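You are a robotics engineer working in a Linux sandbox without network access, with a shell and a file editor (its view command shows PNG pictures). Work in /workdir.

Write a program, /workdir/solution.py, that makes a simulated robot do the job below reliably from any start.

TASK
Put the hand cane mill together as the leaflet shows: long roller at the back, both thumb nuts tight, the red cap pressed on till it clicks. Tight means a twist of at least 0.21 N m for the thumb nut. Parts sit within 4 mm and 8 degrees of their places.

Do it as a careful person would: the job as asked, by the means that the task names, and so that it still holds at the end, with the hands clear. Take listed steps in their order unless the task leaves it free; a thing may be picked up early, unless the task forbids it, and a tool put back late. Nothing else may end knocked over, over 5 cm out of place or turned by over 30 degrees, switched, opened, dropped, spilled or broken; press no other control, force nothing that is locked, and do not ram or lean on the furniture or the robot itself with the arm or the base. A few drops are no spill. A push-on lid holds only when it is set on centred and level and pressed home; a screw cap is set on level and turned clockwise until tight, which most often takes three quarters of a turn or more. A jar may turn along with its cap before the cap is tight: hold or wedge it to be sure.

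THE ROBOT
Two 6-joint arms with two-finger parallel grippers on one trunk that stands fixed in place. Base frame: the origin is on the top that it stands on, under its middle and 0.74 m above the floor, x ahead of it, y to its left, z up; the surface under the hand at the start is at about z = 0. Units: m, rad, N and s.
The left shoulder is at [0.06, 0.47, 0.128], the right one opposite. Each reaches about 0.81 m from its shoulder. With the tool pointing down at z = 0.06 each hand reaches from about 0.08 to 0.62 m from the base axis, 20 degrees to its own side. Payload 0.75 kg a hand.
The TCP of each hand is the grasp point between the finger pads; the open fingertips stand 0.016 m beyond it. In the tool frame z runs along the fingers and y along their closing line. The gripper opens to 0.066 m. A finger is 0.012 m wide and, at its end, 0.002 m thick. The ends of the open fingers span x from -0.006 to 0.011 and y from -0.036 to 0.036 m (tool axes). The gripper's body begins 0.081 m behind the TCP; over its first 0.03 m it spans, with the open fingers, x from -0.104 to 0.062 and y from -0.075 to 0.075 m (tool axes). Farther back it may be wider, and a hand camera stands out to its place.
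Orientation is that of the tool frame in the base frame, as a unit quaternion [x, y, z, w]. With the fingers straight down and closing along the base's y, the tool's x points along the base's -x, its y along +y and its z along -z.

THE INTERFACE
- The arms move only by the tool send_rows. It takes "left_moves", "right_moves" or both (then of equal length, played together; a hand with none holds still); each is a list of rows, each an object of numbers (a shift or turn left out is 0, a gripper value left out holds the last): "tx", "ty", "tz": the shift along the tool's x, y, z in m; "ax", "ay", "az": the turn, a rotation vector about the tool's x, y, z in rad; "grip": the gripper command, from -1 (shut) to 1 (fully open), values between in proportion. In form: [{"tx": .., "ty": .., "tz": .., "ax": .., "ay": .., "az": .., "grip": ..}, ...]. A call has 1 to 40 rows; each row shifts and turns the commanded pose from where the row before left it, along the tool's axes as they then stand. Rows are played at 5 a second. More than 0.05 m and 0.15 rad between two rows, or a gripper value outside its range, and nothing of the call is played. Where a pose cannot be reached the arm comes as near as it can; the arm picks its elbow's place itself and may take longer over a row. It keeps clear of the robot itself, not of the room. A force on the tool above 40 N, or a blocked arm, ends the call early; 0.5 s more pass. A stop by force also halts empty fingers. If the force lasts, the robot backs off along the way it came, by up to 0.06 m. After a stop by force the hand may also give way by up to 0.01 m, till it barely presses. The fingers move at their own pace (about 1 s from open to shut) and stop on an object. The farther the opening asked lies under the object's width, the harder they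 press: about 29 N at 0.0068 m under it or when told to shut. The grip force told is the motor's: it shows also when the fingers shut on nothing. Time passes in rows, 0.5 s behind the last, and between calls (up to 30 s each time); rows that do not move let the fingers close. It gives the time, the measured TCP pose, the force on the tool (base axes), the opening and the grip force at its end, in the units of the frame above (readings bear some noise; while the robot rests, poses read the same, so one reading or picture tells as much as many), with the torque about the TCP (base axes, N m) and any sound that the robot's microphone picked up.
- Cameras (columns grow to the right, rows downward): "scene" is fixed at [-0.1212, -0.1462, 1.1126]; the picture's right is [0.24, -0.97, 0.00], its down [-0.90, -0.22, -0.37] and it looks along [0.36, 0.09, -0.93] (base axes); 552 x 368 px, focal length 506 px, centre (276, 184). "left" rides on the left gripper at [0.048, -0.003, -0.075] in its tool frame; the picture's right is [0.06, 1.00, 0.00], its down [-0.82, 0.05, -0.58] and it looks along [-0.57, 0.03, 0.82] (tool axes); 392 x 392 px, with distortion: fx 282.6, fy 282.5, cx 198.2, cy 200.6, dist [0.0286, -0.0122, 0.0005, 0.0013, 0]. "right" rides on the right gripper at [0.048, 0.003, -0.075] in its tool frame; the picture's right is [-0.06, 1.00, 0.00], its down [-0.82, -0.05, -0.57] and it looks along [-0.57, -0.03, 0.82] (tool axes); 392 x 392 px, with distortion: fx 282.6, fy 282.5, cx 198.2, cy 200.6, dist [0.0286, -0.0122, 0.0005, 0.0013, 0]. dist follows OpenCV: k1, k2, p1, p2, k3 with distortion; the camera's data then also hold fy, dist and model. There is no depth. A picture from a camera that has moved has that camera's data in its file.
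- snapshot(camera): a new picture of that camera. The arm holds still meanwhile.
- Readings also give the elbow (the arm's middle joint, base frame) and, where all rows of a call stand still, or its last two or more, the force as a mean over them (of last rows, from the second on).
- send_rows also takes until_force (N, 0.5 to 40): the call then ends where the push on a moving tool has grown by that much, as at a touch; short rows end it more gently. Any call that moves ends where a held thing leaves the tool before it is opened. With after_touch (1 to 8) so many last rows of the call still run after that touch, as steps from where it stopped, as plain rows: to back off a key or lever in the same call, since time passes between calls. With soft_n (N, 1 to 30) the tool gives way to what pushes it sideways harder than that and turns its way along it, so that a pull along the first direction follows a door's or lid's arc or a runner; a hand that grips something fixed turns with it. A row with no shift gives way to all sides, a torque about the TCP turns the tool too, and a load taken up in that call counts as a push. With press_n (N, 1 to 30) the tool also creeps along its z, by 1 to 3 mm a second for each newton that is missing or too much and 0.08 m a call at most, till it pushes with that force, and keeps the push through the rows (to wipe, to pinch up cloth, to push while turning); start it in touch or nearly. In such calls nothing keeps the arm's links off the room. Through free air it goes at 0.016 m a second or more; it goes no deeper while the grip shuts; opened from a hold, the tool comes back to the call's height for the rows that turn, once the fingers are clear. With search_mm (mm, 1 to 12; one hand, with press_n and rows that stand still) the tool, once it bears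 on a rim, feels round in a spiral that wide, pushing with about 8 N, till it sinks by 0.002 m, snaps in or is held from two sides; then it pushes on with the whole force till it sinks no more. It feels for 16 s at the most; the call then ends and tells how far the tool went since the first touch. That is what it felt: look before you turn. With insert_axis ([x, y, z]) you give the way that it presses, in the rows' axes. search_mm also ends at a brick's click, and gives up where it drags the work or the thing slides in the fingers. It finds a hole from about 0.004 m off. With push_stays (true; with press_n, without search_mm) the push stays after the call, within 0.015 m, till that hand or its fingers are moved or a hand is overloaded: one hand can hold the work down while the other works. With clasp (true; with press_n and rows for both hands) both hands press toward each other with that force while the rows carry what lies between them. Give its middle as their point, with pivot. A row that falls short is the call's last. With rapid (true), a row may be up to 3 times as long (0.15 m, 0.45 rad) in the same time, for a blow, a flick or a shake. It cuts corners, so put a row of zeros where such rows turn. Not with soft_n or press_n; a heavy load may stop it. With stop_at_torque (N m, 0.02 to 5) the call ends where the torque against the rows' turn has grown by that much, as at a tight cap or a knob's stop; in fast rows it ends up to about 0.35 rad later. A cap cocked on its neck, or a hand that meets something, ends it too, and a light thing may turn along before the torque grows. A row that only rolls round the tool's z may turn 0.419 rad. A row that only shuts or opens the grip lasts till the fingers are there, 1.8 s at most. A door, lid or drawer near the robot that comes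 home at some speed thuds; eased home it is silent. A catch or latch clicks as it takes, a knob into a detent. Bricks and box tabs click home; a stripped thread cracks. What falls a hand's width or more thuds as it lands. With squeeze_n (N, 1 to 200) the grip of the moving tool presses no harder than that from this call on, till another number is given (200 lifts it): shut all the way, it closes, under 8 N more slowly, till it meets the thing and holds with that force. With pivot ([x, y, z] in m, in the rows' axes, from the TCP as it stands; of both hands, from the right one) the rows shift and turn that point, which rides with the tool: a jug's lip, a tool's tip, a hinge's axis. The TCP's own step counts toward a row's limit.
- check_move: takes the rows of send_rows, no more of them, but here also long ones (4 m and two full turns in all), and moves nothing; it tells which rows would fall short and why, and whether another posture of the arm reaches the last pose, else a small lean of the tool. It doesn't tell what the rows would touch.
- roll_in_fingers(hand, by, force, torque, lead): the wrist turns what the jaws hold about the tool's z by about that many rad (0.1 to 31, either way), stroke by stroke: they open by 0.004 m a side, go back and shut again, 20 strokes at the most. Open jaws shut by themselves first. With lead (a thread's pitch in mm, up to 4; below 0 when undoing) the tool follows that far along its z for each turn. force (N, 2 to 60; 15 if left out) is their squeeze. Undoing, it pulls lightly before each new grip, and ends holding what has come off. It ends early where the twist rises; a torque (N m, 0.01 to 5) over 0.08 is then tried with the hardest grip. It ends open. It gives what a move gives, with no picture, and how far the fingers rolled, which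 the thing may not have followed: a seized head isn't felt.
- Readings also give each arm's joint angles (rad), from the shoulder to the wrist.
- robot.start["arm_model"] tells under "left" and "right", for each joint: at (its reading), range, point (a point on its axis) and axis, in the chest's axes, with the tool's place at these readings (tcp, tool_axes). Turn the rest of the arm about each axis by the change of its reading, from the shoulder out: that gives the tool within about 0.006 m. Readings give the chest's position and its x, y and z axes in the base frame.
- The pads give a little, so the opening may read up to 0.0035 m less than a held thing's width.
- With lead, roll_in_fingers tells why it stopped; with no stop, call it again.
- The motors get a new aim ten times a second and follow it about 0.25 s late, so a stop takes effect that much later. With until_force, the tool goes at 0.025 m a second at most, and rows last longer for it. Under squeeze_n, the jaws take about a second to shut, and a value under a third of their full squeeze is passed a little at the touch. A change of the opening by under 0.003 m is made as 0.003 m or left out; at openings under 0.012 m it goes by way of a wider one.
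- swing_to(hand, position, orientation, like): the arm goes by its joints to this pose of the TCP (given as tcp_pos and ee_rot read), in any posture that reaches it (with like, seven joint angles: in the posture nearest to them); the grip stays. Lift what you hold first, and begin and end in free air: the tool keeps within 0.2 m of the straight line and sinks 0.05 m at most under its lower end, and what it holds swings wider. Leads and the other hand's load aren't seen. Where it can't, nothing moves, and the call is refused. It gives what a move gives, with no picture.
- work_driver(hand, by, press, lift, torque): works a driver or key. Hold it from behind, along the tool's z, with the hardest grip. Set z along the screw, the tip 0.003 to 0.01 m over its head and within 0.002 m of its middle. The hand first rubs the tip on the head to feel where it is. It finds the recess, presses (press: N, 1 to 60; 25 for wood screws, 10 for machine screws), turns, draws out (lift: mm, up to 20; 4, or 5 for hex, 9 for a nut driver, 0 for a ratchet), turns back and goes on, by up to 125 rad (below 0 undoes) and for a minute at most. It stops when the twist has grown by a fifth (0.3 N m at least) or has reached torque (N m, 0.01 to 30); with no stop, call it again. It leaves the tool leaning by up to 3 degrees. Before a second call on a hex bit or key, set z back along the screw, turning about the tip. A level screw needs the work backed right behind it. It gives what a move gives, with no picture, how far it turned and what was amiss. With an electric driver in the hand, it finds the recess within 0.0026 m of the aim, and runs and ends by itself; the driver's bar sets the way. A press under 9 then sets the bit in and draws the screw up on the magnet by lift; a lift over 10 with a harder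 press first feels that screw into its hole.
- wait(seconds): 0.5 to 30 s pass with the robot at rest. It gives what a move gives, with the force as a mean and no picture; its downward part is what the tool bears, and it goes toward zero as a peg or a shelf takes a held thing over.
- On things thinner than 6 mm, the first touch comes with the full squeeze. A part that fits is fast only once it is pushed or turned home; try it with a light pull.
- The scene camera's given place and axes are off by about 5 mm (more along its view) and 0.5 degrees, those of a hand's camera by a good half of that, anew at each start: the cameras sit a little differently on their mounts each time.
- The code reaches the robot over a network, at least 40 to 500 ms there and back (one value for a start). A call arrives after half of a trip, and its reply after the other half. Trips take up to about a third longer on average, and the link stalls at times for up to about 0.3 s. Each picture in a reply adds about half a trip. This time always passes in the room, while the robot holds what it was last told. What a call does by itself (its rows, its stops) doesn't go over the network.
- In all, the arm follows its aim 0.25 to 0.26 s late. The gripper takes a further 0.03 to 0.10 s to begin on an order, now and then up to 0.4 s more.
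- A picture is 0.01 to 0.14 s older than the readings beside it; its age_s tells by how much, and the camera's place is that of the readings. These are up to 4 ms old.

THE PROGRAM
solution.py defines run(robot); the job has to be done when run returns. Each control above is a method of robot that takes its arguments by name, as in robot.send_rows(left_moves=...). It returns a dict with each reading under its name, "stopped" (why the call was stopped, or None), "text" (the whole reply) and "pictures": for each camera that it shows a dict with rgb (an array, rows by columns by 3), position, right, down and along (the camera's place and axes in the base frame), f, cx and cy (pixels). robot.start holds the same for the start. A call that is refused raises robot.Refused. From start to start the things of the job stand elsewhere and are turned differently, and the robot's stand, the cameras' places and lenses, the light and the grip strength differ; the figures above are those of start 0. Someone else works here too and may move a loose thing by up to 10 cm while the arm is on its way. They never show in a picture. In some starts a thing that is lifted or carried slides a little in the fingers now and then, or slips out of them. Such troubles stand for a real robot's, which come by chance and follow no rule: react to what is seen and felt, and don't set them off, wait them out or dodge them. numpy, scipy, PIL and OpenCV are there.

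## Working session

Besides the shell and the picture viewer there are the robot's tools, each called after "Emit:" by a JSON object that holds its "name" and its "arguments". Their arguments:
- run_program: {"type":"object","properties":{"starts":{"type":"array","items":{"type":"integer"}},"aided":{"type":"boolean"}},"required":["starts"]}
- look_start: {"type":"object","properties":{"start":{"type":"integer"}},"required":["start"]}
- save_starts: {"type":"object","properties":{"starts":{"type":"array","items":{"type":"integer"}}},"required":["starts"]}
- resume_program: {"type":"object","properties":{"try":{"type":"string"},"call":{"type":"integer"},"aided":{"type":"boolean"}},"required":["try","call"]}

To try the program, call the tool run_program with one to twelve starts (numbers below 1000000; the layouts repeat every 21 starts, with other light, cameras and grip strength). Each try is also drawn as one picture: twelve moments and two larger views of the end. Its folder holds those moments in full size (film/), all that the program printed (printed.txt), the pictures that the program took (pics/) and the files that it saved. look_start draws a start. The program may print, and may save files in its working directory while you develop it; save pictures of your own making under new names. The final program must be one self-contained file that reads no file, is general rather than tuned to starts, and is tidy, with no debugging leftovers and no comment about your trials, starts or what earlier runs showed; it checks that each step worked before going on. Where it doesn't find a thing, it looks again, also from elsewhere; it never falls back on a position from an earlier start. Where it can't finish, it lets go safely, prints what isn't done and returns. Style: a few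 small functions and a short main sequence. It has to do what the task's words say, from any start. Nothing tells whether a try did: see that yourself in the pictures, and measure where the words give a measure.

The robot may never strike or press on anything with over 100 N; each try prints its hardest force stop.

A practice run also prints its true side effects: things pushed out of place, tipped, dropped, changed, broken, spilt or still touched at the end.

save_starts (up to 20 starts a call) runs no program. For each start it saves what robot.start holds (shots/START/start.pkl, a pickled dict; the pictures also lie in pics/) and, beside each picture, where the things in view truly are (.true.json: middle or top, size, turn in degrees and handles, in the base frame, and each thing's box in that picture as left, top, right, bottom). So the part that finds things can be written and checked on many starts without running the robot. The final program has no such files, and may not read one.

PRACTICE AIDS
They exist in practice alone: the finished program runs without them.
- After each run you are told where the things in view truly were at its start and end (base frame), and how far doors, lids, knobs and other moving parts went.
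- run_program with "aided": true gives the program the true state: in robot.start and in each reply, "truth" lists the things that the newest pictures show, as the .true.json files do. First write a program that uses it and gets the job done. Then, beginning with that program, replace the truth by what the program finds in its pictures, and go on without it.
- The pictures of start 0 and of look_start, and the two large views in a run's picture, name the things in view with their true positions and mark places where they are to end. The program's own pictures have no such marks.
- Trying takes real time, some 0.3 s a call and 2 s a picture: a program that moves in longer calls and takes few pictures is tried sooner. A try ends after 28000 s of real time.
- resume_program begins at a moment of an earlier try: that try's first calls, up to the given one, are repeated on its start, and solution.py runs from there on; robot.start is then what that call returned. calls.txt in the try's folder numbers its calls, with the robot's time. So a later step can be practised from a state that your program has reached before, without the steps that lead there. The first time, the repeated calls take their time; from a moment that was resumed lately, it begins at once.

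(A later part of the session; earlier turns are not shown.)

```bash
cd /workdir; cat src/e_arm.py
```

```text
# ---------------------------------------------------------------- arms

LINKS = np.array([[0, 0, 0], [60, 0, 300], [0, 0, 300], [0, 0, 0], [0, 0, 0], [0, 0, 200]])
AXES = np.eye(3)[[2, 1, 1, 2, 1, 2]]
LOWEST = np.array([-2.9, -1.7, 0.42, -2.9, 0.3, -2.9])
HIGHEST = np.array([2.9, 1.15, 2.95, 2.9, 2.14, 2.9])
WRIST = np.array([0, 0, 0, 1, 1, 1])
OPEN = 66
PAD = np.array([3, 0, 13])


def swivel(turn):
    """A turn about the tool's x and y that leaves the fingertips where they are."""
    return frame(PAD, (*turn, 0)) @ frame(-PAD)


class Arm:
    """One arm. Its poses are true ones; the offsets of its joint readings and their friction are allowed for."""

    def __init__(self, robot, side):
        self.robot, self.side = robot, side
        self.shoulder = np.array([60, 470 if side == 'left' else -470, 128])
        self.zero, self.shift, self.way, self.clicks = np.zeros(6), np.zeros(3), np.ones(6), 0
        self.read(robot.start)
        self.aim, self.drift = self.pose, np.zeros(6)
        self.mount = inv(self.pose) @ camera_pose(robot.start['pictures'][side])
        self.held = self.grasp = self.first_grasp = self.bumped = None
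        self.mishaps = []

    def chain(self, angles):
        """The frames of the six joints, and of the tool."""
        poses = [frame(self.shoulder)]
        for angle, axis, link in zip(angles, AXES, LINKS):
            poses.append(poses[-1] @ frame(turn=axis * angle))
            poses[-1][:3, 3] += poses[-1][:3, :3] @ link
        return poses

    def forward(self, angles):
        return self.chain(angles)[-1]

    def solve(self, pose):
        """Joint angles for a tool pose, elbow up; None beyond the arm's length."""
        wrist = pose[:3, 3] - LINKS[5, 2] * pose[:3, 2] - self.shoulder
        upper, fore, kink = norm(LINKS[1]), LINKS[2, 2], np.arctan2(LINKS[1, 0], LINKS[1, 2])
        cosine = (wrist @ wrist - upper ** 2 - fore ** 2) / (2 * upper * fore)
        if abs(cosine) > 1:
            return None
        bend, waist = np.arccos(cosine), np.arctan2(wrist[1], wrist[0])
        lift = np.arctan2(norm(wrist[:2]), wrist[2]) - np.arctan2(fore * np.sin(bend), upper + fore * cosine) - kink
        rest = inv(spin(waist) @ frame(turn=(0, lift + bend + kink, 0))) @ pose
        return np.array([waist, lift, bend + kink, np.arctan2(rest[1, 2], rest[0, 2]), tilt_of(rest),
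                         np.arctan2(rest[2, 1], -rest[2, 0])])

    def base_room(self, angles):
        """How far the hand is from the zone round the arm's own base that the robot keeps it out of."""
        points = apply(self.forward(angles - self.zero), [(0, 39, -94), (0, -39, -94), (0, 31, -33), (0, -31, -33)])
        return (norm(np.maximum(points - [*self.shoulder[:2], 52], [-np.inf, -np.inf, 0]), axis=1) - [157, 157, 147, 147]).min()

    def reaches(self, pose, margin=0):
        angles = self.solve(pose)
        return (angles is not None and ((angles > LOWEST + margin) & (angles < HIGHEST - margin)).all()
                and self.base_room(angles) > 0)

    @property
    def joints(self):
        return self.angles + self.zero

    @property
    def pose(self):
        return self.forward(self.joints)

    @property
    def load(self):
        """The pose of the thing in the fingers."""
        return self.pose @ self.grasp

    @property
    def holding(self):
        return self.held is not None and self.width > self.held.hold.width - 6

    @property
    def lowest(self):
        return min(apply(pose, shape.points)[:, 2].min() for shape, pose in self.bodies(self.joints))

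    def camera(self, angles, errors):
        """Where the camera is at the given readings if joints, shoulder and camera are off by further errors."""
        return frame(errors[6:9]) @ self.forward(angles + self.zero + errors[:6]) @ swivel(errors[9:]) @ self.mount

    def correct(self, errors):
        self.zero, self.mount = self.zero + errors[:6], swivel(errors[9:]) @ self.mount
        self.shift, self.shoulder, self.aim = self.shift + errors[6:9], self.shoulder + errors[6:9], frame(errors[6:9]) @ self.aim

    def read(self, reply):
        pose = frame(np.array(reply[self.side + '_tcp_pos']) * 1000 + self.shift,
                     Rotation.from_quat(reply[self.side + '_ee_rot']).as_rotvec())
        self.angles = self.solve(pose)
        self.width = reply[self.side + '_grip_width'] * 1000
        self.force, self.twist = np.array(reply[self.side + '_contact_force']), reply[self.side + '_torque'][2]
        self.clicks += any(sound in str(reply.get('heard')) for sound in ('click', 'snap'))
        self.reply = reply

    def lag(self, angles, way):
        """How far each joint's aim must lead the joint to move it the given way, against weight and friction."""
        poses = self.chain(angles)
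        elbow, wrist, tool = (apply(inv(poses[1]), poses[k][:3, 3])[0] / 1000 for k in (2, 3, 6))
        load = 0.9 * elbow + wrist + 0.5 * tool
        sag = np.array([0, -23 * load, -16 * (wrist + 0.5 * tool - 1.5 * elbow), 0, -20 * (tool - wrist), 0])
        friction = np.array([2.3, 4 + 12 * abs(load), 7.3, 2.3, 3.8, 2])
        return (sag + way * friction) / 1000 + self.drift

    def send(self, aims, **options):
        """Plays rows through the given aims of the tool. False if the robot stopped short."""
        first = gap(self.aim, aims[0])
        count = int(max(norm(first[:3]) / 40, norm(first[3:5]) / 0.1)) + 1
        aims = [self.aim @ nudge(first * k / count) for k in range(1, count)] + aims
        for batch in (aims[k:k + 40] for k in range(0, len(aims), 40)):
            steps = np.round([gap(a, b) * [.001, .001, .001, 1, 1, 1] for a, b in zip([self.aim, *batch], batch)], 8)
            rows = [dict(zip(('tx', 'ty', 'tz', 'ax', 'ay', 'az'), step)) for step in steps.tolist()]
            self.read(self.robot.send_rows(**{self.side + '_moves': rows}, **options))
            self.aim = batch[-1]
            if self.reply['stopped'] or 'out of reach' in self.reply['text']:
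                self.rezero()
                return False
        return True

    def rezero(self):
        """Gives the robot a known aim that leaves the arm where it is."""
        self.aim, self.drift = self.forward(self.angles + self.lag(self.angles, 0) - self.drift), np.zeros(6)
        with suppress(self.robot.Refused):
            self.read(self.robot.swing_to(hand=self.side, position=((self.aim[:3, 3] - self.shift) / 1000).tolist(),
                                          orientation=Rotation.from_matrix(self.aim[:3, :3]).as_quat().tolist(),
                                          like=self.reply[self.side + '_joint angles']))

    def follow(self, path, pace=30, free=True):
        """Moves through joint angles at about pace mm a row. In free air it learns from where it ends."""
        here, lead, aims = self.joints, self.solve(self.aim) - self.angles, []
        moved = np.zeros(6, bool)
        for there in path:
            change = there - here
            rows = int(max(norm(gap(self.forward(here), self.forward(there))[:3]) / pace,
                           abs(change).sum() / (0.004 * pace))) + 1
            turning = (change * self.way > 4e-4) | (abs(change) > 15e-4)
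            moved |= turning
            self.way = np.where(turning, np.sign(change), self.way)
            for k in range(1, rows + 1):
                angles = np.where(moved, here + change * k / rows - self.zero, self.angles)
                aims.append(self.forward(angles + np.where(moved, self.lag(angles, self.way), lead)))
            here = there
        self.play(aims)
        log('FAR', free, (self.pose - self.forward(here))[:3, 3]) if norm((self.pose - self.forward(here))[:3, 3]) > 7 else 0
        if free and norm((self.pose - self.forward(here))[:3, 3]) > 11:
            self.rezero()
        elif free:
            self.drift += 0.4 * moved * (self.solve(self.aim) - self.angles - self.lag(self.angles, self.way))

    def creep(self, poses, pace):
        """Shifts the aim by as much as some near poses are from the tool, so that a push that it has is kept."""
        here, aim, aims = self.joints, self.solve(self.aim), []
        for pose in poses:
            there, rows = self.line(pose, pose)[0], int(norm((pose - self.forward(here))[:3, 3]) / pace) + 1
            way = np.where(abs(there - here) * WRIST > 3e-4, np.sign(there - here), self.way)
            aim = aim + 0.6 * (self.lag(here, way) - self.lag(here, self.way))
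            aims += [self.forward(aim + (there - here) * k / rows) for k in range(1, rows + 1)]
            aim, here, self.way = aim + there - here, there, way
        self.play(aims)

    def play(self, aims):
        if not self.send(aims + 2 * aims[-1:]):
            raise Trouble('the %s arm stopped short' % self.side)

    def line(self, goal, start=None):
        """Joint angles along the straight way to a pose."""
        start = self.pose if start is None else start
        step = gap(start, goal)
        count = int(max(norm(step[:3]) / 15, norm(step[3:]) / 0.1)) + 1
        path = [self.solve(start @ nudge(step * k / count)) for k in range(1, count + 1)]
        if any(angles is None for angles in path):
            raise Trouble('a pose is out of reach')
        return path

    def move(self, goal, pace=8, free=True):
        self.follow(self.line(goal), pace, free)

    def roll(self, by, step, **options):
        """Turns the wrist alone, clockwise as seen from behind it. False if the robot stopped short."""
        count = int(abs(by) / step) + 1
        return self.send([self.aim @ spin(by * k / count) for k in range(1, count + 1)], **options)

    def press(self, newtons):
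        """Pushes straight down for some seconds, and eases off."""
        self.read(self.robot.send_rows(**{self.side + '_moves': [{}] * 20}, press_n=newtons,
                                       insert_axis=(-self.pose[2, :3]).tolist()))
        log('  PRESS', newtons, self.force, self.pose[:3, 3])
        self.rezero()

    def grip(self, width, newtons=200):
        row = {'grip': float(np.clip(2 * width / OPEN - 1, -1, 1))}
        for _ in range(2):
            self.read(self.robot.send_rows(**{self.side + '_moves': [row]}, squeeze_n=newtons))
            if not self.reply['stopped']:
                return
            self.rezero()

    def bodies(self, angles, width=None):
        """The arm's links and its load as (shape, pose)."""
        poses = self.chain(angles)
        parts = [(hand(round(width or self.width)), poses[6]), (UPPER_ARM, poses[2] @ frame(-LINKS[1])),
                 (FOREARM, poses[3] @ frame(-LINKS[2]))]
        return parts + [(self.held.shape, poses[6] @ self.grasp)] if self.held else parts

    def view(self, picture, pose):
        return View(picture, pose @ self.mount, [(Shape(*fingers(self.width)), pose)])

    def look(self):
        view = self.view(self.robot.snapshot(camera=self.side)['pictures'][self.side], self.pose)
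        view.arm, view.angles = self, self.angles
        return view
```

```bash
cd /workdir; cat src/a_geometry.py src/c_parts.py src/f_bench.py
```

```text
"""Puts the hand cane mill together. Lengths are in mm, angles in rad, poses are 4 x 4 matrices."""
import copy
import itertools
from collections import namedtuple
from contextlib import contextmanager, suppress
from functools import cached_property, lru_cache, partial

import cv2
import numpy as np
from scipy.optimize import least_squares, linear_sum_assignment
from scipy.spatial import ConvexHull
from scipy.spatial.transform import Rotation

DEG = np.pi / 180
inv, norm = np.linalg.inv, np.linalg.norm


class Trouble(Exception):
    """A step did not go as planned."""


class Lost(Exception):
    """The job can't be finished."""


# ---------------------------------------------------------------- poses

def frame(shift=(0, 0, 0), turn=(0, 0, 0)):
    pose = np.eye(4)
    pose[:3, :3] = cv2.Rodrigues(np.array(turn, float))[0]
    pose[:3, 3] = shift
    return pose


def spin(angle, at=(0, 0, 0)):
    return frame(at, (0, 0, angle))


def turns(pose, step, end=360):
    return [pose @ spin(angle * DEG) for angle in np.arange(0, end, step)]


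def above(pose, height):
    return frame((0, 0, height)) @ pose


def apply(pose, points):
    return np.asarray(points) @ pose[:3, :3].T + pose[:3, 3]


def nudge(step):
    return frame(step[:3], step[3:])


def gap(a, b):
    """The shift and turn, in a's axes, that lead from pose a to pose b."""
    step = inv(a) @ b
    return np.r_[step[:3, 3], Rotation.from_matrix(step[:3, :3]).as_rotvec()]


def wrap(angle, period=2 * np.pi):
    return (angle + period / 2) % period - period / 2


def yaw_of(pose):
    return np.arctan2(pose[1, 0] - pose[0, 1], pose[0, 0] + pose[1, 1])


def tilt_of(pose):
    return np.arccos(np.clip(pose[2, 2], -1, 1))


def length(vectors):
    return np.sqrt(np.einsum('...i,...i', vectors, vectors))


def unit(vectors):
    return vectors / (length(vectors)[..., None] + 1e-12)


def tool_axes(heading, lean):
    """Fingers down, leaning toward the heading, closing across it; the camera is on the rear side."""
    return spin(heading) @ frame(turn=(0, np.pi - lean, 0))


# ---------------------------------------------------------------- the mill's parts

FLOOR = 30
BEARINGS = [(0, 22.6), (-39.85, -0.45), (39.85, -0.45)]
STUDS = [(-105.3, 11.25), (105.3, 11.25)]
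CUP_SEAT = (0, -33)
PLATE_Y = 11.4


def roller(top, *extra):
    return Shape(rod((6.5, 0), (7.5, 1), (7.5, 17)), rod((21.3, 17), (22, 17.7), (22, 73.7), (21.3, 74.4)),
                 rod((7.5, 74.4), (7.5, 88.6)), Solid(np.r_[square(9.9, 88.6), square(9.9, top - 1), square(8, top)]), *extra,
                 marks=[(circle(21.3, 74.4), ANY), (circle(21.3, 17), ANY)])


def gear(top):
    flank = [(18, 2.7), (20.5, 2.6), (23, 2.1), (25.9, 0.8)]
    tooth = [(r, -w, 11.8) for r, w in flank] + [(r, w, 11.8) for r, w in flank[::-1]]
    teeth = np.vstack([apply(spin(k * 30 * DEG), tooth) for k in range(12)])
    blades = [box((18, 25.5), (-0.8, 0.8), (0, 11.8), UNSEEN).moved(spin(k * 30 * DEG)) for k in range(12)]
    return Shape(rod((18, 0), (18, 11.8), cue=UNSEEN), rod((13, 11.8), (13, top)), *blades,
                 marks=[(teeth, ANY), (square(10.5, top), DARK)], under=[(teeth * [1, 1, 0], ANY), (square(10.5, 0), DARK)])


SHAPES = {
    'foot': Shape(box((-134.9, 134.9), (-60.9, 60.9), (3.6, FLOOR), UNSEEN),
                  *[box((-134.9, 134.9), (y * 56.2, y * 60.9), (FLOOR, 35), UNSEEN) for y in (-1, 1)],
                  *[box((x * 130.2, x * 134.9), (-60.9, 60.9), (FLOOR, 35), UNSEEN) for x in (-1, 1)],
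                  *[rod((3.9, FLOOR), (3.9, 120), (2.9, 121), at=stud) for stud in STUDS],
                  skins=[box((-134.9, 134.9), (-60.9, 60.9), (3.6, 35), GREEN)],
                  marks=[(circle(11.3, FLOOR, *at), DARK) for at in BEARINGS]
                  + [(circle(17.2, FLOOR, *CUP_SEAT), DARK)]),
    'bush': Shape(rod((10.2, 0), (11, .8), (11, 13.5), cue=BRASS), rod((16, 13.5), (16, 21.9), (15.4, 22.5), cue=BRASS),
                  marks=[(circle(9.2, 22.5), ANY), (circle(15.7, 22.3), ANY)], under=[(circle(8, 0), ANY)]),
    'cup': Shape(rod((14, 0), (16, 2), (16, 29.3), (15.3, 30)), marks=[(circle(12.9, 30), DARK)]),
    'short roller': roller(104),
    'long roller': roller(128.5, rod((3.4, 128.5), (3.4, 137.7), (1.8, 140))),
    'spacer': Shape(rod((11, 0), (11, 69)), marks=[(circle(11, 69), LIGHT), (circle(5, 69), DARK)],
                    under=[(circle(11, 0), ANY), (circle(5, 0), DARK)]),
    'plate': Shape(box((-123, 123), (-27, 27), (0, 8), GREEN),
                   marks=[(circle(8.1, 8, x, y - PLATE_Y), ANY) for x, y in BEARINGS]
                   + [(circle(4.5, 8, x, y - PLATE_Y), ANY) for x, y in STUDS]),
    'nut': Shape(rod((11, 0), (11, 6), cue=DARK), rod((15.9, 6), (15.9, 16), cue=DARK),
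                 marks=[(circle(4, 16), DARK), (circle(15.8, 16), DARK)], under=[(circle(4, 0), DARK)]),
    'gear': gear(15),
    'drive gear': gear(24),
    'crank': Shape(rod((14, 0), (14, 16), cue=GREEN), box((-7.5, 7.5), (0, 86), (0, 6.5), GREEN),
                   rod((7.3, 6.5), (10.8, 14), (10.8, 58), (7.9, 63), at=(0, 76.5), cue=BRASS),
                   marks=[(square(10.4, 16), DARK)]),
    'cap': Shape(rod((10, 0), (10, 14), (7.5, 17), cue=RED), under=[(circle(3.6, 0), DARK)]),
    'rack': Shape(box((-118, 118), (-29, 29), (0, 19), BRASS), marks=[(circle(8.6, 19, x), DARK) for x in (-82, 0, 82)]),
    'plate rest': Shape(box((-95, 95), (-38, 38), (0, 8))),
    'leaflet': Shape(Solid([(x, y, z) for x, z in ((0, 0), (140, 275), (170, 0)) for y in (-210, 210)], UNSEEN),
                     marks=[(np.array([(-1, 210, 0), (-1, -210, 0), (139, -210, 275), (139, 210, 275)]), ANY)]),
    'wall': Shape(box((0, 100), (-800, 800), (0, 600))),
    'unexplored': Shape(box((-100, 800), (-800, 800), (0, 135)), box((540, 800), (-800, 800), (135, 600))),
}

# How a part is held: its width there, how far down the fingertips go, the hand's headings, and whether on flats.
Hold = namedtuple('Hold', 'width tips headings flats', defaults=(range(0, 360, 15), False))
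HOLDS = {'cup': Hold(32, 19), 'bush': Hold(32, 16), 'spacer': Hold(22, 48), 'nut': Hold(32, 6), 'cap': Hold(20, 4),
         'short roller': Hold(10, 90, (0, 180, 90, 270), True), 'long roller': Hold(10, 108, (0, 180, 90, 270), True),
         'plate': Hold(54, 1, (0, 180), True), 'gear': Hold(52, 2.5, range(0, 360, 30)), 'drive gear': Hold(26, 14.5),
         'crank': Hold(28, 9.5, (0, 180, 15, 195, -15, 165, 30, 210, -30, 150))}
UPTURNED_HOLDS = {'cup': Hold(32, 19), 'bush': Hold(32, 1.5), 'nut': Hold(32, 2), 'cap': Hold(20, 6),
                  'gear': Hold(52, 5, range(0, 360, 30)), 'drive gear': Hold(52, 14, range(0, 360, 30))}
ROLLERS = 'short roller', 'long roller'

# How a thing is found: how many there are, its tint, the height that it stands at, and its turns in degrees.
Kind = namedtuple('Kind', 'count tint height turns')
ROUND, ANY_TURN = [0], np.arange(0, 360, 7.5)
KINDS = {'leaflet': Kind(1, ANY, 0, range(-30, 31, 4)), 'foot': Kind(1, GREEN, 0, ANY_TURN),
         'plate': Kind(1, GREEN, 14, ANY_TURN), 'rack': Kind(1, BRASS, 0, ANY_TURN[:24]),
         'crank': Kind(1, GREEN, 0, ANY_TURN), 'drive gear': Kind(1, BRASS, 0, [0, 10, 20]),
         'bush': Kind(3, BRASS, 0, ROUND), 'cap': Kind(1, RED, 0, ROUND), 'nut': Kind(2, ANY, 0, ROUND),
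         'gear': Kind(2, ANY, 0, [0, 10, 20]), 'cup': Kind(1, ANY, 0, ROUND), 'spacer': Kind(2, ANY, 0, ROUND),
         'long roller': Kind(1, ANY, 0, ROUND), 'short roller': Kind(2, ANY, 0, ROUND)}
MAY_LIE = {'spacer'}, {*ROLLERS}
RACK_FLOOR = 7

# The tilts, in degrees, at which a thing may come to rest after a fall, and the heights of the mill's flat tops.
FALLEN = {**dict.fromkeys(UPTURNED_HOLDS, (0, 90, 180)), **dict.fromkeys(('spacer', *ROLLERS), (0, 90)),
          'bush': (0, 69, 90, 180), 'crank': (0, 90, -90)}
DECKS = FLOOR, 107

# A roller's flutes help to tell it from other things, though not to fix its place.
FLUTES = [(np.array([point, point + [0, 0, 45]]), ANY) for point in circle(22.1, 23, sides=8)]
LOOKS = SHAPES | {name: Shape(*SHAPES[name].solids, marks=SHAPES[name].marks + FLUTES) for name in ROLLERS}


# ---------------------------------------------------------------- the bench: what stands where, and moving over it

FIXTURES = [(Shape(rod((60, 0), (60, 75)), rod((35, 75), (35, 600))), frame()),
            *[(Shape(rod((105, 0), (105, 12)), rod((70, 12), (70, 150))), frame((60, y, 0))) for y in (-470, 470)]]


class Thing:
    def __init__(self, name, pose, lost=False):
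        self.name, self.pose, self.lost = name, pose, lost
        self.known = self.fitted = False

    @property
    def shape(self):
        return SHAPES[self.name]

    @property
    def middle(self):
        return apply(self.pose, self.shape.core)

    @property
    def top(self):
        return apply(self.pose, self.shape.points)[:, 2].max()

    @property
    def bottom(self):
        return apply(self.pose, self.shape.points)[:, 2].min()

    @property
    def lying(self):
        return 1 < tilt_of(self.pose) < 2.3

    @property
    def swings(self):
        """Whether the thing is heavy enough to swing upright when it is lifted by its top end."""
        return self.lying and self.name in ROLLERS

    @property
    def upturned(self):
        return tilt_of(self.pose) >= 2.3 and self.name in UPTURNED_HOLDS

    @property
    def hold(self):
        return (UPTURNED_HOLDS if self.upturned else HOLDS)[self.name]

    def give_up(self):
        """Notes that the thing must be looked for again, and ends what is being done."""
        self.lost = True
        raise Trouble('the %s is not where it should be' % self.name)


class Bench:
    def __init__(self, robot):
        self.robot = robot
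        self.arms = [Arm(robot, 'left'), Arm(robot, 'right')]
        self.things = []

    @property
    def foot(self):
        for thing in self.things:
            if thing.name == 'foot':
                return thing
        raise Trouble('the foot does not show')

    def other(self, arm):
        return self.arms[arm is self.arms[0]]

    def nearest(self, point):
        return min(self.arms, key=lambda arm: norm(arm.shoulder - point))

    def loose(self, name=None):
        """The parts, or those of one name, that are not yet on the mill."""
        return [thing for thing in self.things if thing.name in HOLDS and not thing.fitted and name in (None, thing.name)]

    def missing(self, name):
        return KINDS[name].count - sum(thing.name == name for thing in self.things)

    def standing(self, *omit):
        """All things that no hand holds, as (shape, pose)."""
        omit += tuple(arm.held for arm in self.arms)
        return [(thing.shape, thing.pose) for thing in self.things if thing not in omit]

    def obstacles(self, arm, *omit):
        other = self.other(arm)
        return self.standing(*omit) + FIXTURES + other.bodies(other.joints)

    def room(self, arm, path, obstacles):
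        """The least clearance on the way from where the arm is through a list of joint angles."""
        least = 30
        for a, b in zip([arm.joints, *path], path):
            for angles in np.linspace(a, b, int(abs(b - a) @ [30, 30, 20, 10, 10, 5]) + 2)[1:]:
                least = min(least, clearance(arm.bodies(angles), obstacles), arm.base_room(angles) + 22)
        return least

    def routes(self, arm, goal):
        """Ways to a pose: straight there, over the tallest of the loose things, or in a bow round the robot's trunk."""
        start, end, lowest = arm.pose, arm.solve(goal), 0
        if norm((goal - start)[:2, 3]) < 100:
            yield [end]
        else:
            lowest = start[2, 3] - arm.lowest + 15 + max((thing.top for thing in self.loose() if thing is not arm.held), default=0)
        heights, ahead = sorted({max(z, lowest) for z in (130, 190, 250, 320, 400)}), frame((130, 0, 0))
        for tucked, z in itertools.product((None, 300), heights):
            yield [raised(arm, start, z), raised(arm, start, z, tucked), raised(arm, goal, z, tucked), raised(arm, goal, z), end]
        for z, low in itertools.product(heights, (190, 130, 0)):
            yield [raised(arm, start, low), raised(arm, ahead @ start, z), raised(arm, ahead @ goal, z), raised(arm, goal, low), end]

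    def travel(self, arm, goal):
        """Takes the tool to a pose in free air, over whatever is in the way."""
        if not arm.reaches(goal):
            raise Trouble('a pose is out of reach')
        obstacles = self.obstacles(arm)
        needed = min(20, *(clearance(arm.bodies(angles), obstacles) - 2 for angles in (arm.joints, arm.solve(goal))))
        for route in self.routes(arm, goal):
            if self.room(arm, route, obstacles) >= needed:
                return arm.follow(route, 25 if arm.held else 35)
        raise Trouble('no free way for the %s arm' % arm.side)

    def lift(self, arm, z):
        """Raises a hand till it and its load are above a height."""
        if arm.lowest < z - 5:
            arm.follow([raised(arm, arm.pose, arm.pose[2, 3] + rise) for rise in np.linspace(0, z - arm.lowest, 6)[1:]], 15, False)

    def park(self, arm):
        side = np.sign(arm.shoulder[1])
        rest = frame((270, 540 * side, 310)) @ tool_axes(0.3 * side, 0)
        if norm(gap(arm.pose, rest)[:3]) > 30:
            self.travel(arm, rest)

    def mill(self, *omit):
        """The foot and what has been put on it, as one shape."""
        return merged([(thing.shape, inv(self.foot.pose) @ thing.pose) for thing in self.things
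                       if (thing.fitted or thing is self.foot) and thing not in omit])

    def move_mill(self, pose):
        shift = pose @ inv(self.foot.pose)
        for thing in self.things:
            if thing.fitted or thing is self.foot:
                thing.pose = shift @ thing.pose


def raised(arm, pose, z, radius=None):
    """Joint angles that hold the tool at height z or more over a pose, drawn in to a radius or as its reach asks."""
    pose, outward = above(pose, max(0, z - pose[2, 3])), (pose[:3, 3] - arm.shoulder) * [1, 1, 0]
    for pull in np.arange(max(0, norm(outward) - (radius or np.inf)), 400, 15):
        if arm.reaches(frame(-pull * unit(outward)) @ pose):
            return arm.solve(frame(-pull * unit(outward)) @ pose)
    return arm.solve(frame(arm.shoulder + [0, 0, z - 128] + 300 * unit(outward)) @ tool_axes(bearing(arm, pose[:3, 3]), 0.3))


def bearing(arm, point):
    return np.arctan2(point[1] - arm.shoulder[1], point[0] - arm.shoulder[0])


def viewpoint(arm, target, distance, heading, slant):
    """The tool pose from which the hand's camera sees the target in the middle, looking slant off the vertical."""
    pose = tool_axes(heading, slant - 35 * DEG)
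    camera = pose @ arm.mount
    return frame(target - distance * camera[:3, 2] - camera[:3, 3]) @ pose


def viewpoints(bench, arm, target, distances):
    """Free poses for looking at a point, the handiest first."""
    for aside, distance, slant in itertools.product((0, -.6, .6, -1.3, 1.3), distances, (.45, .2, .75, .95)):
        goal = viewpoint(arm, np.array(target), distance, bearing(arm, target) + aside, slant)
        if arm.reaches(goal, 0.03) and clearance(arm.bodies(arm.solve(goal)), bench.obstacles(arm)) > 25:
            yield goal


def varied(arm, goals, count):
    """Those of the goals whose joint angles are as unlike each other as can be."""
    goals = list(goals)
    angles, chosen = np.reshape([arm.solve(goal) for goal in goals], (-1, 6)) * [2, 1, 1, 1, 1, .3], [0][:len(goals)]
    while len(chosen) < min(count, len(goals)):
        chosen.append(norm(angles[:, None] - angles[chosen], axis=2).min(1).argmax())
    return [goals[i] for i in sorted(chosen, key=lambda i: angles[i, 5])]


def tour(bench, arm, goals):
    """Pictures from those of the poses that the arm can get to."""
    bench.park(bench.other(arm))
    views = []
    for goal in goals:
        with suppress(Trouble):
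            bench.travel(arm, goal)
            views.append(arm.look())
    return views
```

```bash
cd /workdir; cat src/i_plan.py; cat dev/s.sh dev/d.sh dev/stub.sh dev/build.py; cat dev/base.py | head -120
```

```text
# ---------------------------------------------------------------- choosing an arm and a grip

# seats: gives the poses at which a thing may end; rise: the height that it is lowered from.
Goal = namedtuple('Goal', 'seats rise coaxial', defaults=(45, False))
# grip: the tool's pose on the thing as it rests; grasp: the thing's pose in the tool once it is lifted.
Plan = namedtuple('Plan', 'cost arm thing grip grasp seat', defaults=(None,) * 5)
LEANS = np.radians([0, 12, 24, 36, 45, -12, -24, -36])
SIDE_LEANS = np.radians([24, 36, 41, 45, 50, 54, 70, 90, -24, -36, -41, -45, -50, -54, -70, -90])
DEEP = PAD - [0, 0, 3]


def tipped(thing, angle):
    """The pose of a thing that lies, when its top end has been raised till it leans by the angle."""
    pose = spin(np.arctan2(thing.pose[1, 2], thing.pose[0, 2]), thing.pose[:3, 3]) @ frame(turn=(0, angle, 0))
    return above(pose, thing.bottom - apply(pose, thing.shape.points)[:, 2].min())


def hinged(thing, grasp, part):
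    """The tool's pose on a roller that has swung part of the way up between the fingers, to end in the given grasp."""
    tool, point = tipped(thing, 0) @ inv(grasp), apply(inv(grasp), DEEP)
    return frame(apply(tipped(thing, (1 - part) * tilt_of(thing.pose)), point) - apply(tool, DEEP)) @ tool


def grasps(hold, leans, headings, point):
    """Poses of a thing in the tool, with a point between the fingers on its axis."""
    for lean, heading in itertools.product(leans, headings):
        height = hold.tips + (FINGER[0][4] - point[2]) * np.cos(lean) + 5 * np.sin(abs(lean))
        yield inv(frame((0, 0, height)) @ tool_axes(heading * DEG, lean) @ frame(-point))


def grips(thing, coaxial):
    """The ways to take a thing, each as the tool poses that it passes in doing so, and the grasp that results."""
    hold, flip = thing.hold, frame((0, 0, thing.shape.height), (0, np.pi, 0))
    if thing.swings:
        return [([hinged(thing, grasp, part) for part in (0, 1 / 3, 1)], grasp)
                for grasp in grasps(hold, LEANS, hold.headings[:2], PAD)]
    leans, point = (LEANS[:1], PAD * [0, 1, 1]) if coaxial else (SIDE_LEANS, DEEP) if thing.lying else (LEANS, PAD)
    options = [grasp @ flip if thing.upturned else grasp for grasp in grasps(hold, leans, hold.headings, point)]
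    poses = [thing.pose, thing.pose @ flip] if thing.name == 'spacer' else [thing.pose]
    return [([pose @ inv(grasp)], grasp) for pose in poses for grasp in options]


def effort(arm, poses, rise, width, obstacles, floor=0):
    """How awkward it is to work at the first of some tool poses, pass the others and rise; infinite if it can't be done."""
    work, poses = poses[0], [*poses, above(poses[-1], rise)]
    if work[2, 2] > -0.53 or apply(work, hand(width).points)[:, 2].min() < floor - 2:
        return np.inf
    if not all(arm.reaches(pose, 0.08) for pose in poses):
        return np.inf
    angles = [arm.solve(pose) for pose in poses]
    room = min(clearance(arm.bodies(joints, width)[:3], obstacles) for joints in angles)
    if room < 1.5:
        return np.inf
    failures = sum(norm((work - pose)[:2, 3]) < 25 and abs(work - pose)[:3, :3].max() < 0.3 for pose in arm.mishaps)
    return ((np.pi - tilt_of(work)) / (15 * DEG) + 10 * abs(work[2, 1]) + 8 * max(0, 1.0 - min(joints[2] for joints in angles))
            + 0.4 * abs(angles[0][5]) + 30 / (room + 3) + 0.4 * max(0, 15 - arm.base_room(angles[0])) + 2.5 * failures)


def opening(thing, margin):
    return min(OPEN, thing.hold.width + margin)


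def cheapest(plans):
    return min(plans, key=lambda plan: plan.cost, default=Plan(np.inf))


def takings(bench, thing, omit=None, coaxial=False):
    """The ways to take a thing, with how awkward each is."""
    obstacles, floor = bench.standing(thing, omit) + FIXTURES, min(thing.bottom, 2)
    return [Plan(effort(arm, tools, 50, opening(thing, 14), obstacles, floor), arm, thing, inv(thing.pose) @ tools[0], grasp)
            for tools, grasp in grips(thing, coaxial) for arm in bench.arms]


def plan_move(bench, thing, goal):
    """The least awkward way to take a thing to its goal."""
    best, known, obstacles, seats = Plan(np.inf, thing=thing), {}, bench.standing(thing) + FIXTURES, list(goal.seats(thing))
    for plan in sorted(takings(bench, thing, coaxial=goal.coaxial), key=lambda plan: plan.cost):
        for seat in seats if plan.cost < best.cost else ():
            pose = seat @ inv(plan.grasp)
            key = plan.arm, *np.round(pose[:3] * [20, 20, 20, .3]).ravel()
            if key not in known:
                known[key] = effort(plan.arm, [pose], goal.rise, opening(thing, 8), obstacles)
            best = cheapest([best, plan._replace(cost=plan.cost + 1.5 * known[key], seat=seat)])
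    return best


def upright(thing, place):
    """Poses at which a thing stands at a place, at any turn."""
    return turns(place @ spin(yaw_of(inv(place) @ (tipped(thing, 0) if thing.lying else thing.pose))), 15)


def roomy(bench, thing, seats):
    """Those of some seats on the table at which a thing keeps clear of all others."""
    obstacles = bench.standing(thing) + FIXTURES
    return [seat for seat in seats if clearance([(thing.shape, above(seat, 10))], obstacles) > 12]


def on_table(bench, spots):
    return Goal(lambda thing: roomy(bench, thing, [seat for spot in spots for seat in upright(thing, frame(spot))]))


def on_its_side(bench, spot, direction):
    attitudes = turns(spin(direction) @ frame(turn=(0, np.pi / 2, 0)), 15)
    return Goal(lambda thing: roomy(bench, thing, [resting(thing.shape, attitude, spot) for attitude in attitudes]))


def free_spots(bench, thing):
    """Free places on the table, well apart, those that both arms reach best first."""
    spots, chosen = np.mgrid[60:480:20, -400:401:20, :1].reshape(3, -1).T, []
    room = (np.min([distances(bench.standing(thing) + FIXTURES, spots + [0, 0, z], 100) for z in (5, 20)], 0)
            - min(30, norm(thing.shape.points[:, :2], axis=1).max()))
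    reach = np.max([norm(spots[:, :2] - arm.shoulder[:2], axis=1) for arm in bench.arms], 0)
    order = np.argsort(np.maximum(reach, 500) - 1.5 * np.minimum(room, 60))
    for spot in spots[order[room[order] > 20]]:
        if all(norm(spot - other) > 50 for other in chosen) and on_table(bench, [spot]).seats(thing):
            chosen.append(spot)
    return chosen


def stopover(bench, thing, stops, goal, limit):
    """That one of the stops, if any, by way of which a thing gets to its goal less awkwardly than the limit."""
    home, best = thing.pose, None
    for stop in stops:
        there = plan_move(bench, thing, stop)
        if there.cost < limit:
            thing.pose = there.seat
            cost = max(there.cost, plan_move(bench, thing, goal).cost)
            thing.pose = home
            if cost < limit:
                best, limit = stop, cost
        if limit < 14:
            break
    return best
#!/bin/bash
# s.sh RUNDIR-prefix [from] [to] [exclude]   full log between calls
cd /workdir; r=$(ls -d runs/$1 | tail -1); grep -v "${4:-zzzz}" $r/log.txt | awk -v a=${2:-0} -v b=${3:-99999} '{c=substr($1,2)+0} c>=a && c<=b' | tr -s ' ' | sed 's/\[ /[/g; s/\(\.[0-9]\)[0-9]\( \|\]\)/\1\2/g; s/np.float64//g' | cut -c1-${W:-150}
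#!/bin/bash
# usage: d.sh run cols scale n1 n2 ...  (a-b ranges allowed)
cd /workdir; python3 - "$@" 2>/dev/null <<'PY'
import sys,glob,cv2; sys.path.insert(0,'dev')
from mont import mont
r=sorted(glob.glob(f'runs/{sys.argv[1]}*'))[-1]; ns=[]
for a in sys.argv[4:]:
    p=a.split('-'); ns+=range(int(p[0]),int(p[-1])+1)
ims=[cv2.imread(f'{r}/dbg/{n:04d}.jpg') for n in ns]
mont([i for i in ims if i is not None],cols=int(sys.argv[2]),scale=float(sys.argv[3]),flip=False)
PY
printf "import sys; sys.path.insert(0,'/workdir/dev')\nfrom lib import run\n" > /workdir/solution.py
import glob,re,ast
s='\n'.join(open(f).read().rstrip('\n')+'\n' for f in sorted(glob.glob('/workdir/src/[a-z]_*.py')))
s=re.sub(r'(?m)^ *log\(.*\n','',s)
s=re.sub(r'\n{4,}','\n\n\n',s)
ast.parse(s)
assert not re.search(r'\b(UNITS|tr|checkpoint|log)\b',s.replace('np.log','')),'leftover'
open('/workdir/solution.py','w').write(s); print(len(s.split('\n')),'lines')
import numpy as np, cv2, pickle, time, os
from scipy.spatial.transform import Rotation as Rot
DOWN = np.diag([-1.0, 1.0, -1.0])
def rz(a): return Rot.from_rotvec([0,0,a]).as_matrix()
def ry(a): return Rot.from_rotvec([0,a,0]).as_matrix()
def rx(a): return Rot.from_rotvec([a,0,0]).as_matrix()
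CAMP={'left':np.array([0.048,-0.003,-0.075]),'right':np.array([0.048,0.003,-0.075])}
class B:
    def __init__(s, robot):
        s.r=robot; s.last=robot.start; s.log=[]
    def pose(s,h):
        return np.array(s.last[h+'_tcp_pos']), Rot.from_quat(s.last[h+'_ee_rot']).as_matrix()
    def call(s,name,**k):
        r=getattr(s.r,name)(**k)
        if 'left_tcp_pos' in r: s.last=r
        s.log.append((name,k,r))
        return r
    def rows(s,h,p,R,step=0.04,astep=0.13,grip=None):
        p0,R0=s.pose(h)
        rv=Rot.from_matrix(R0.T@R).as_rotvec()
        n=int(max(1,np.ceil(np.linalg.norm(p-p0)/step),np.ceil(np.linalg.norm(rv)/astep)))
        rows=[];Rk=R0
        for i in range(n):
            t=Rk.T@(p-p0)/n
            row=dict(zip(('tx','ty','tz','ax','ay','az'),map(float,[*t,*(rv/n)])))
            if grip is not None: row['grip']=grip
            rows.append(row); Rk=Rk@Rot.from_rotvec(rv/n).as_matrix()
        return rows
    def go(s,h,p,R,step=0.04,grip=None,**k):
        rows=s.rows(h,np.array(p,float),R,step=step,grip=grip)
        for i in range(0,len(rows),40):
            r=s.call('send_rows',**{h+'_moves':rows[i:i+40]},**k)
            if r['stopped']: print('STOP',r['stopped']); break
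        return r
    def snap(s,c):
        return s.call('snapshot',camera=c)
    def save(s):
        pickle.dump(s.log,open('log.pkl','wb'))
SH={'left':np.array([0.06,0.47,0.128]),'right':np.array([0.06,-0.47,0.128])}
def reach(h,p,R):
    return np.linalg.norm(np.array(p)-0.2*R[:,2]-SH[h])
def look_pose(h,target,dist,az,el):
    """camera at dist from target, looking along azimuth az, el rad from the vertical"""
    R=rz(az)@ry(-(el-0.61))@DOWN
    d=R@np.array([-0.573,0,0.819])
    cam=np.array(target)-dist*d
    return cam-R@CAMP[h],R
```

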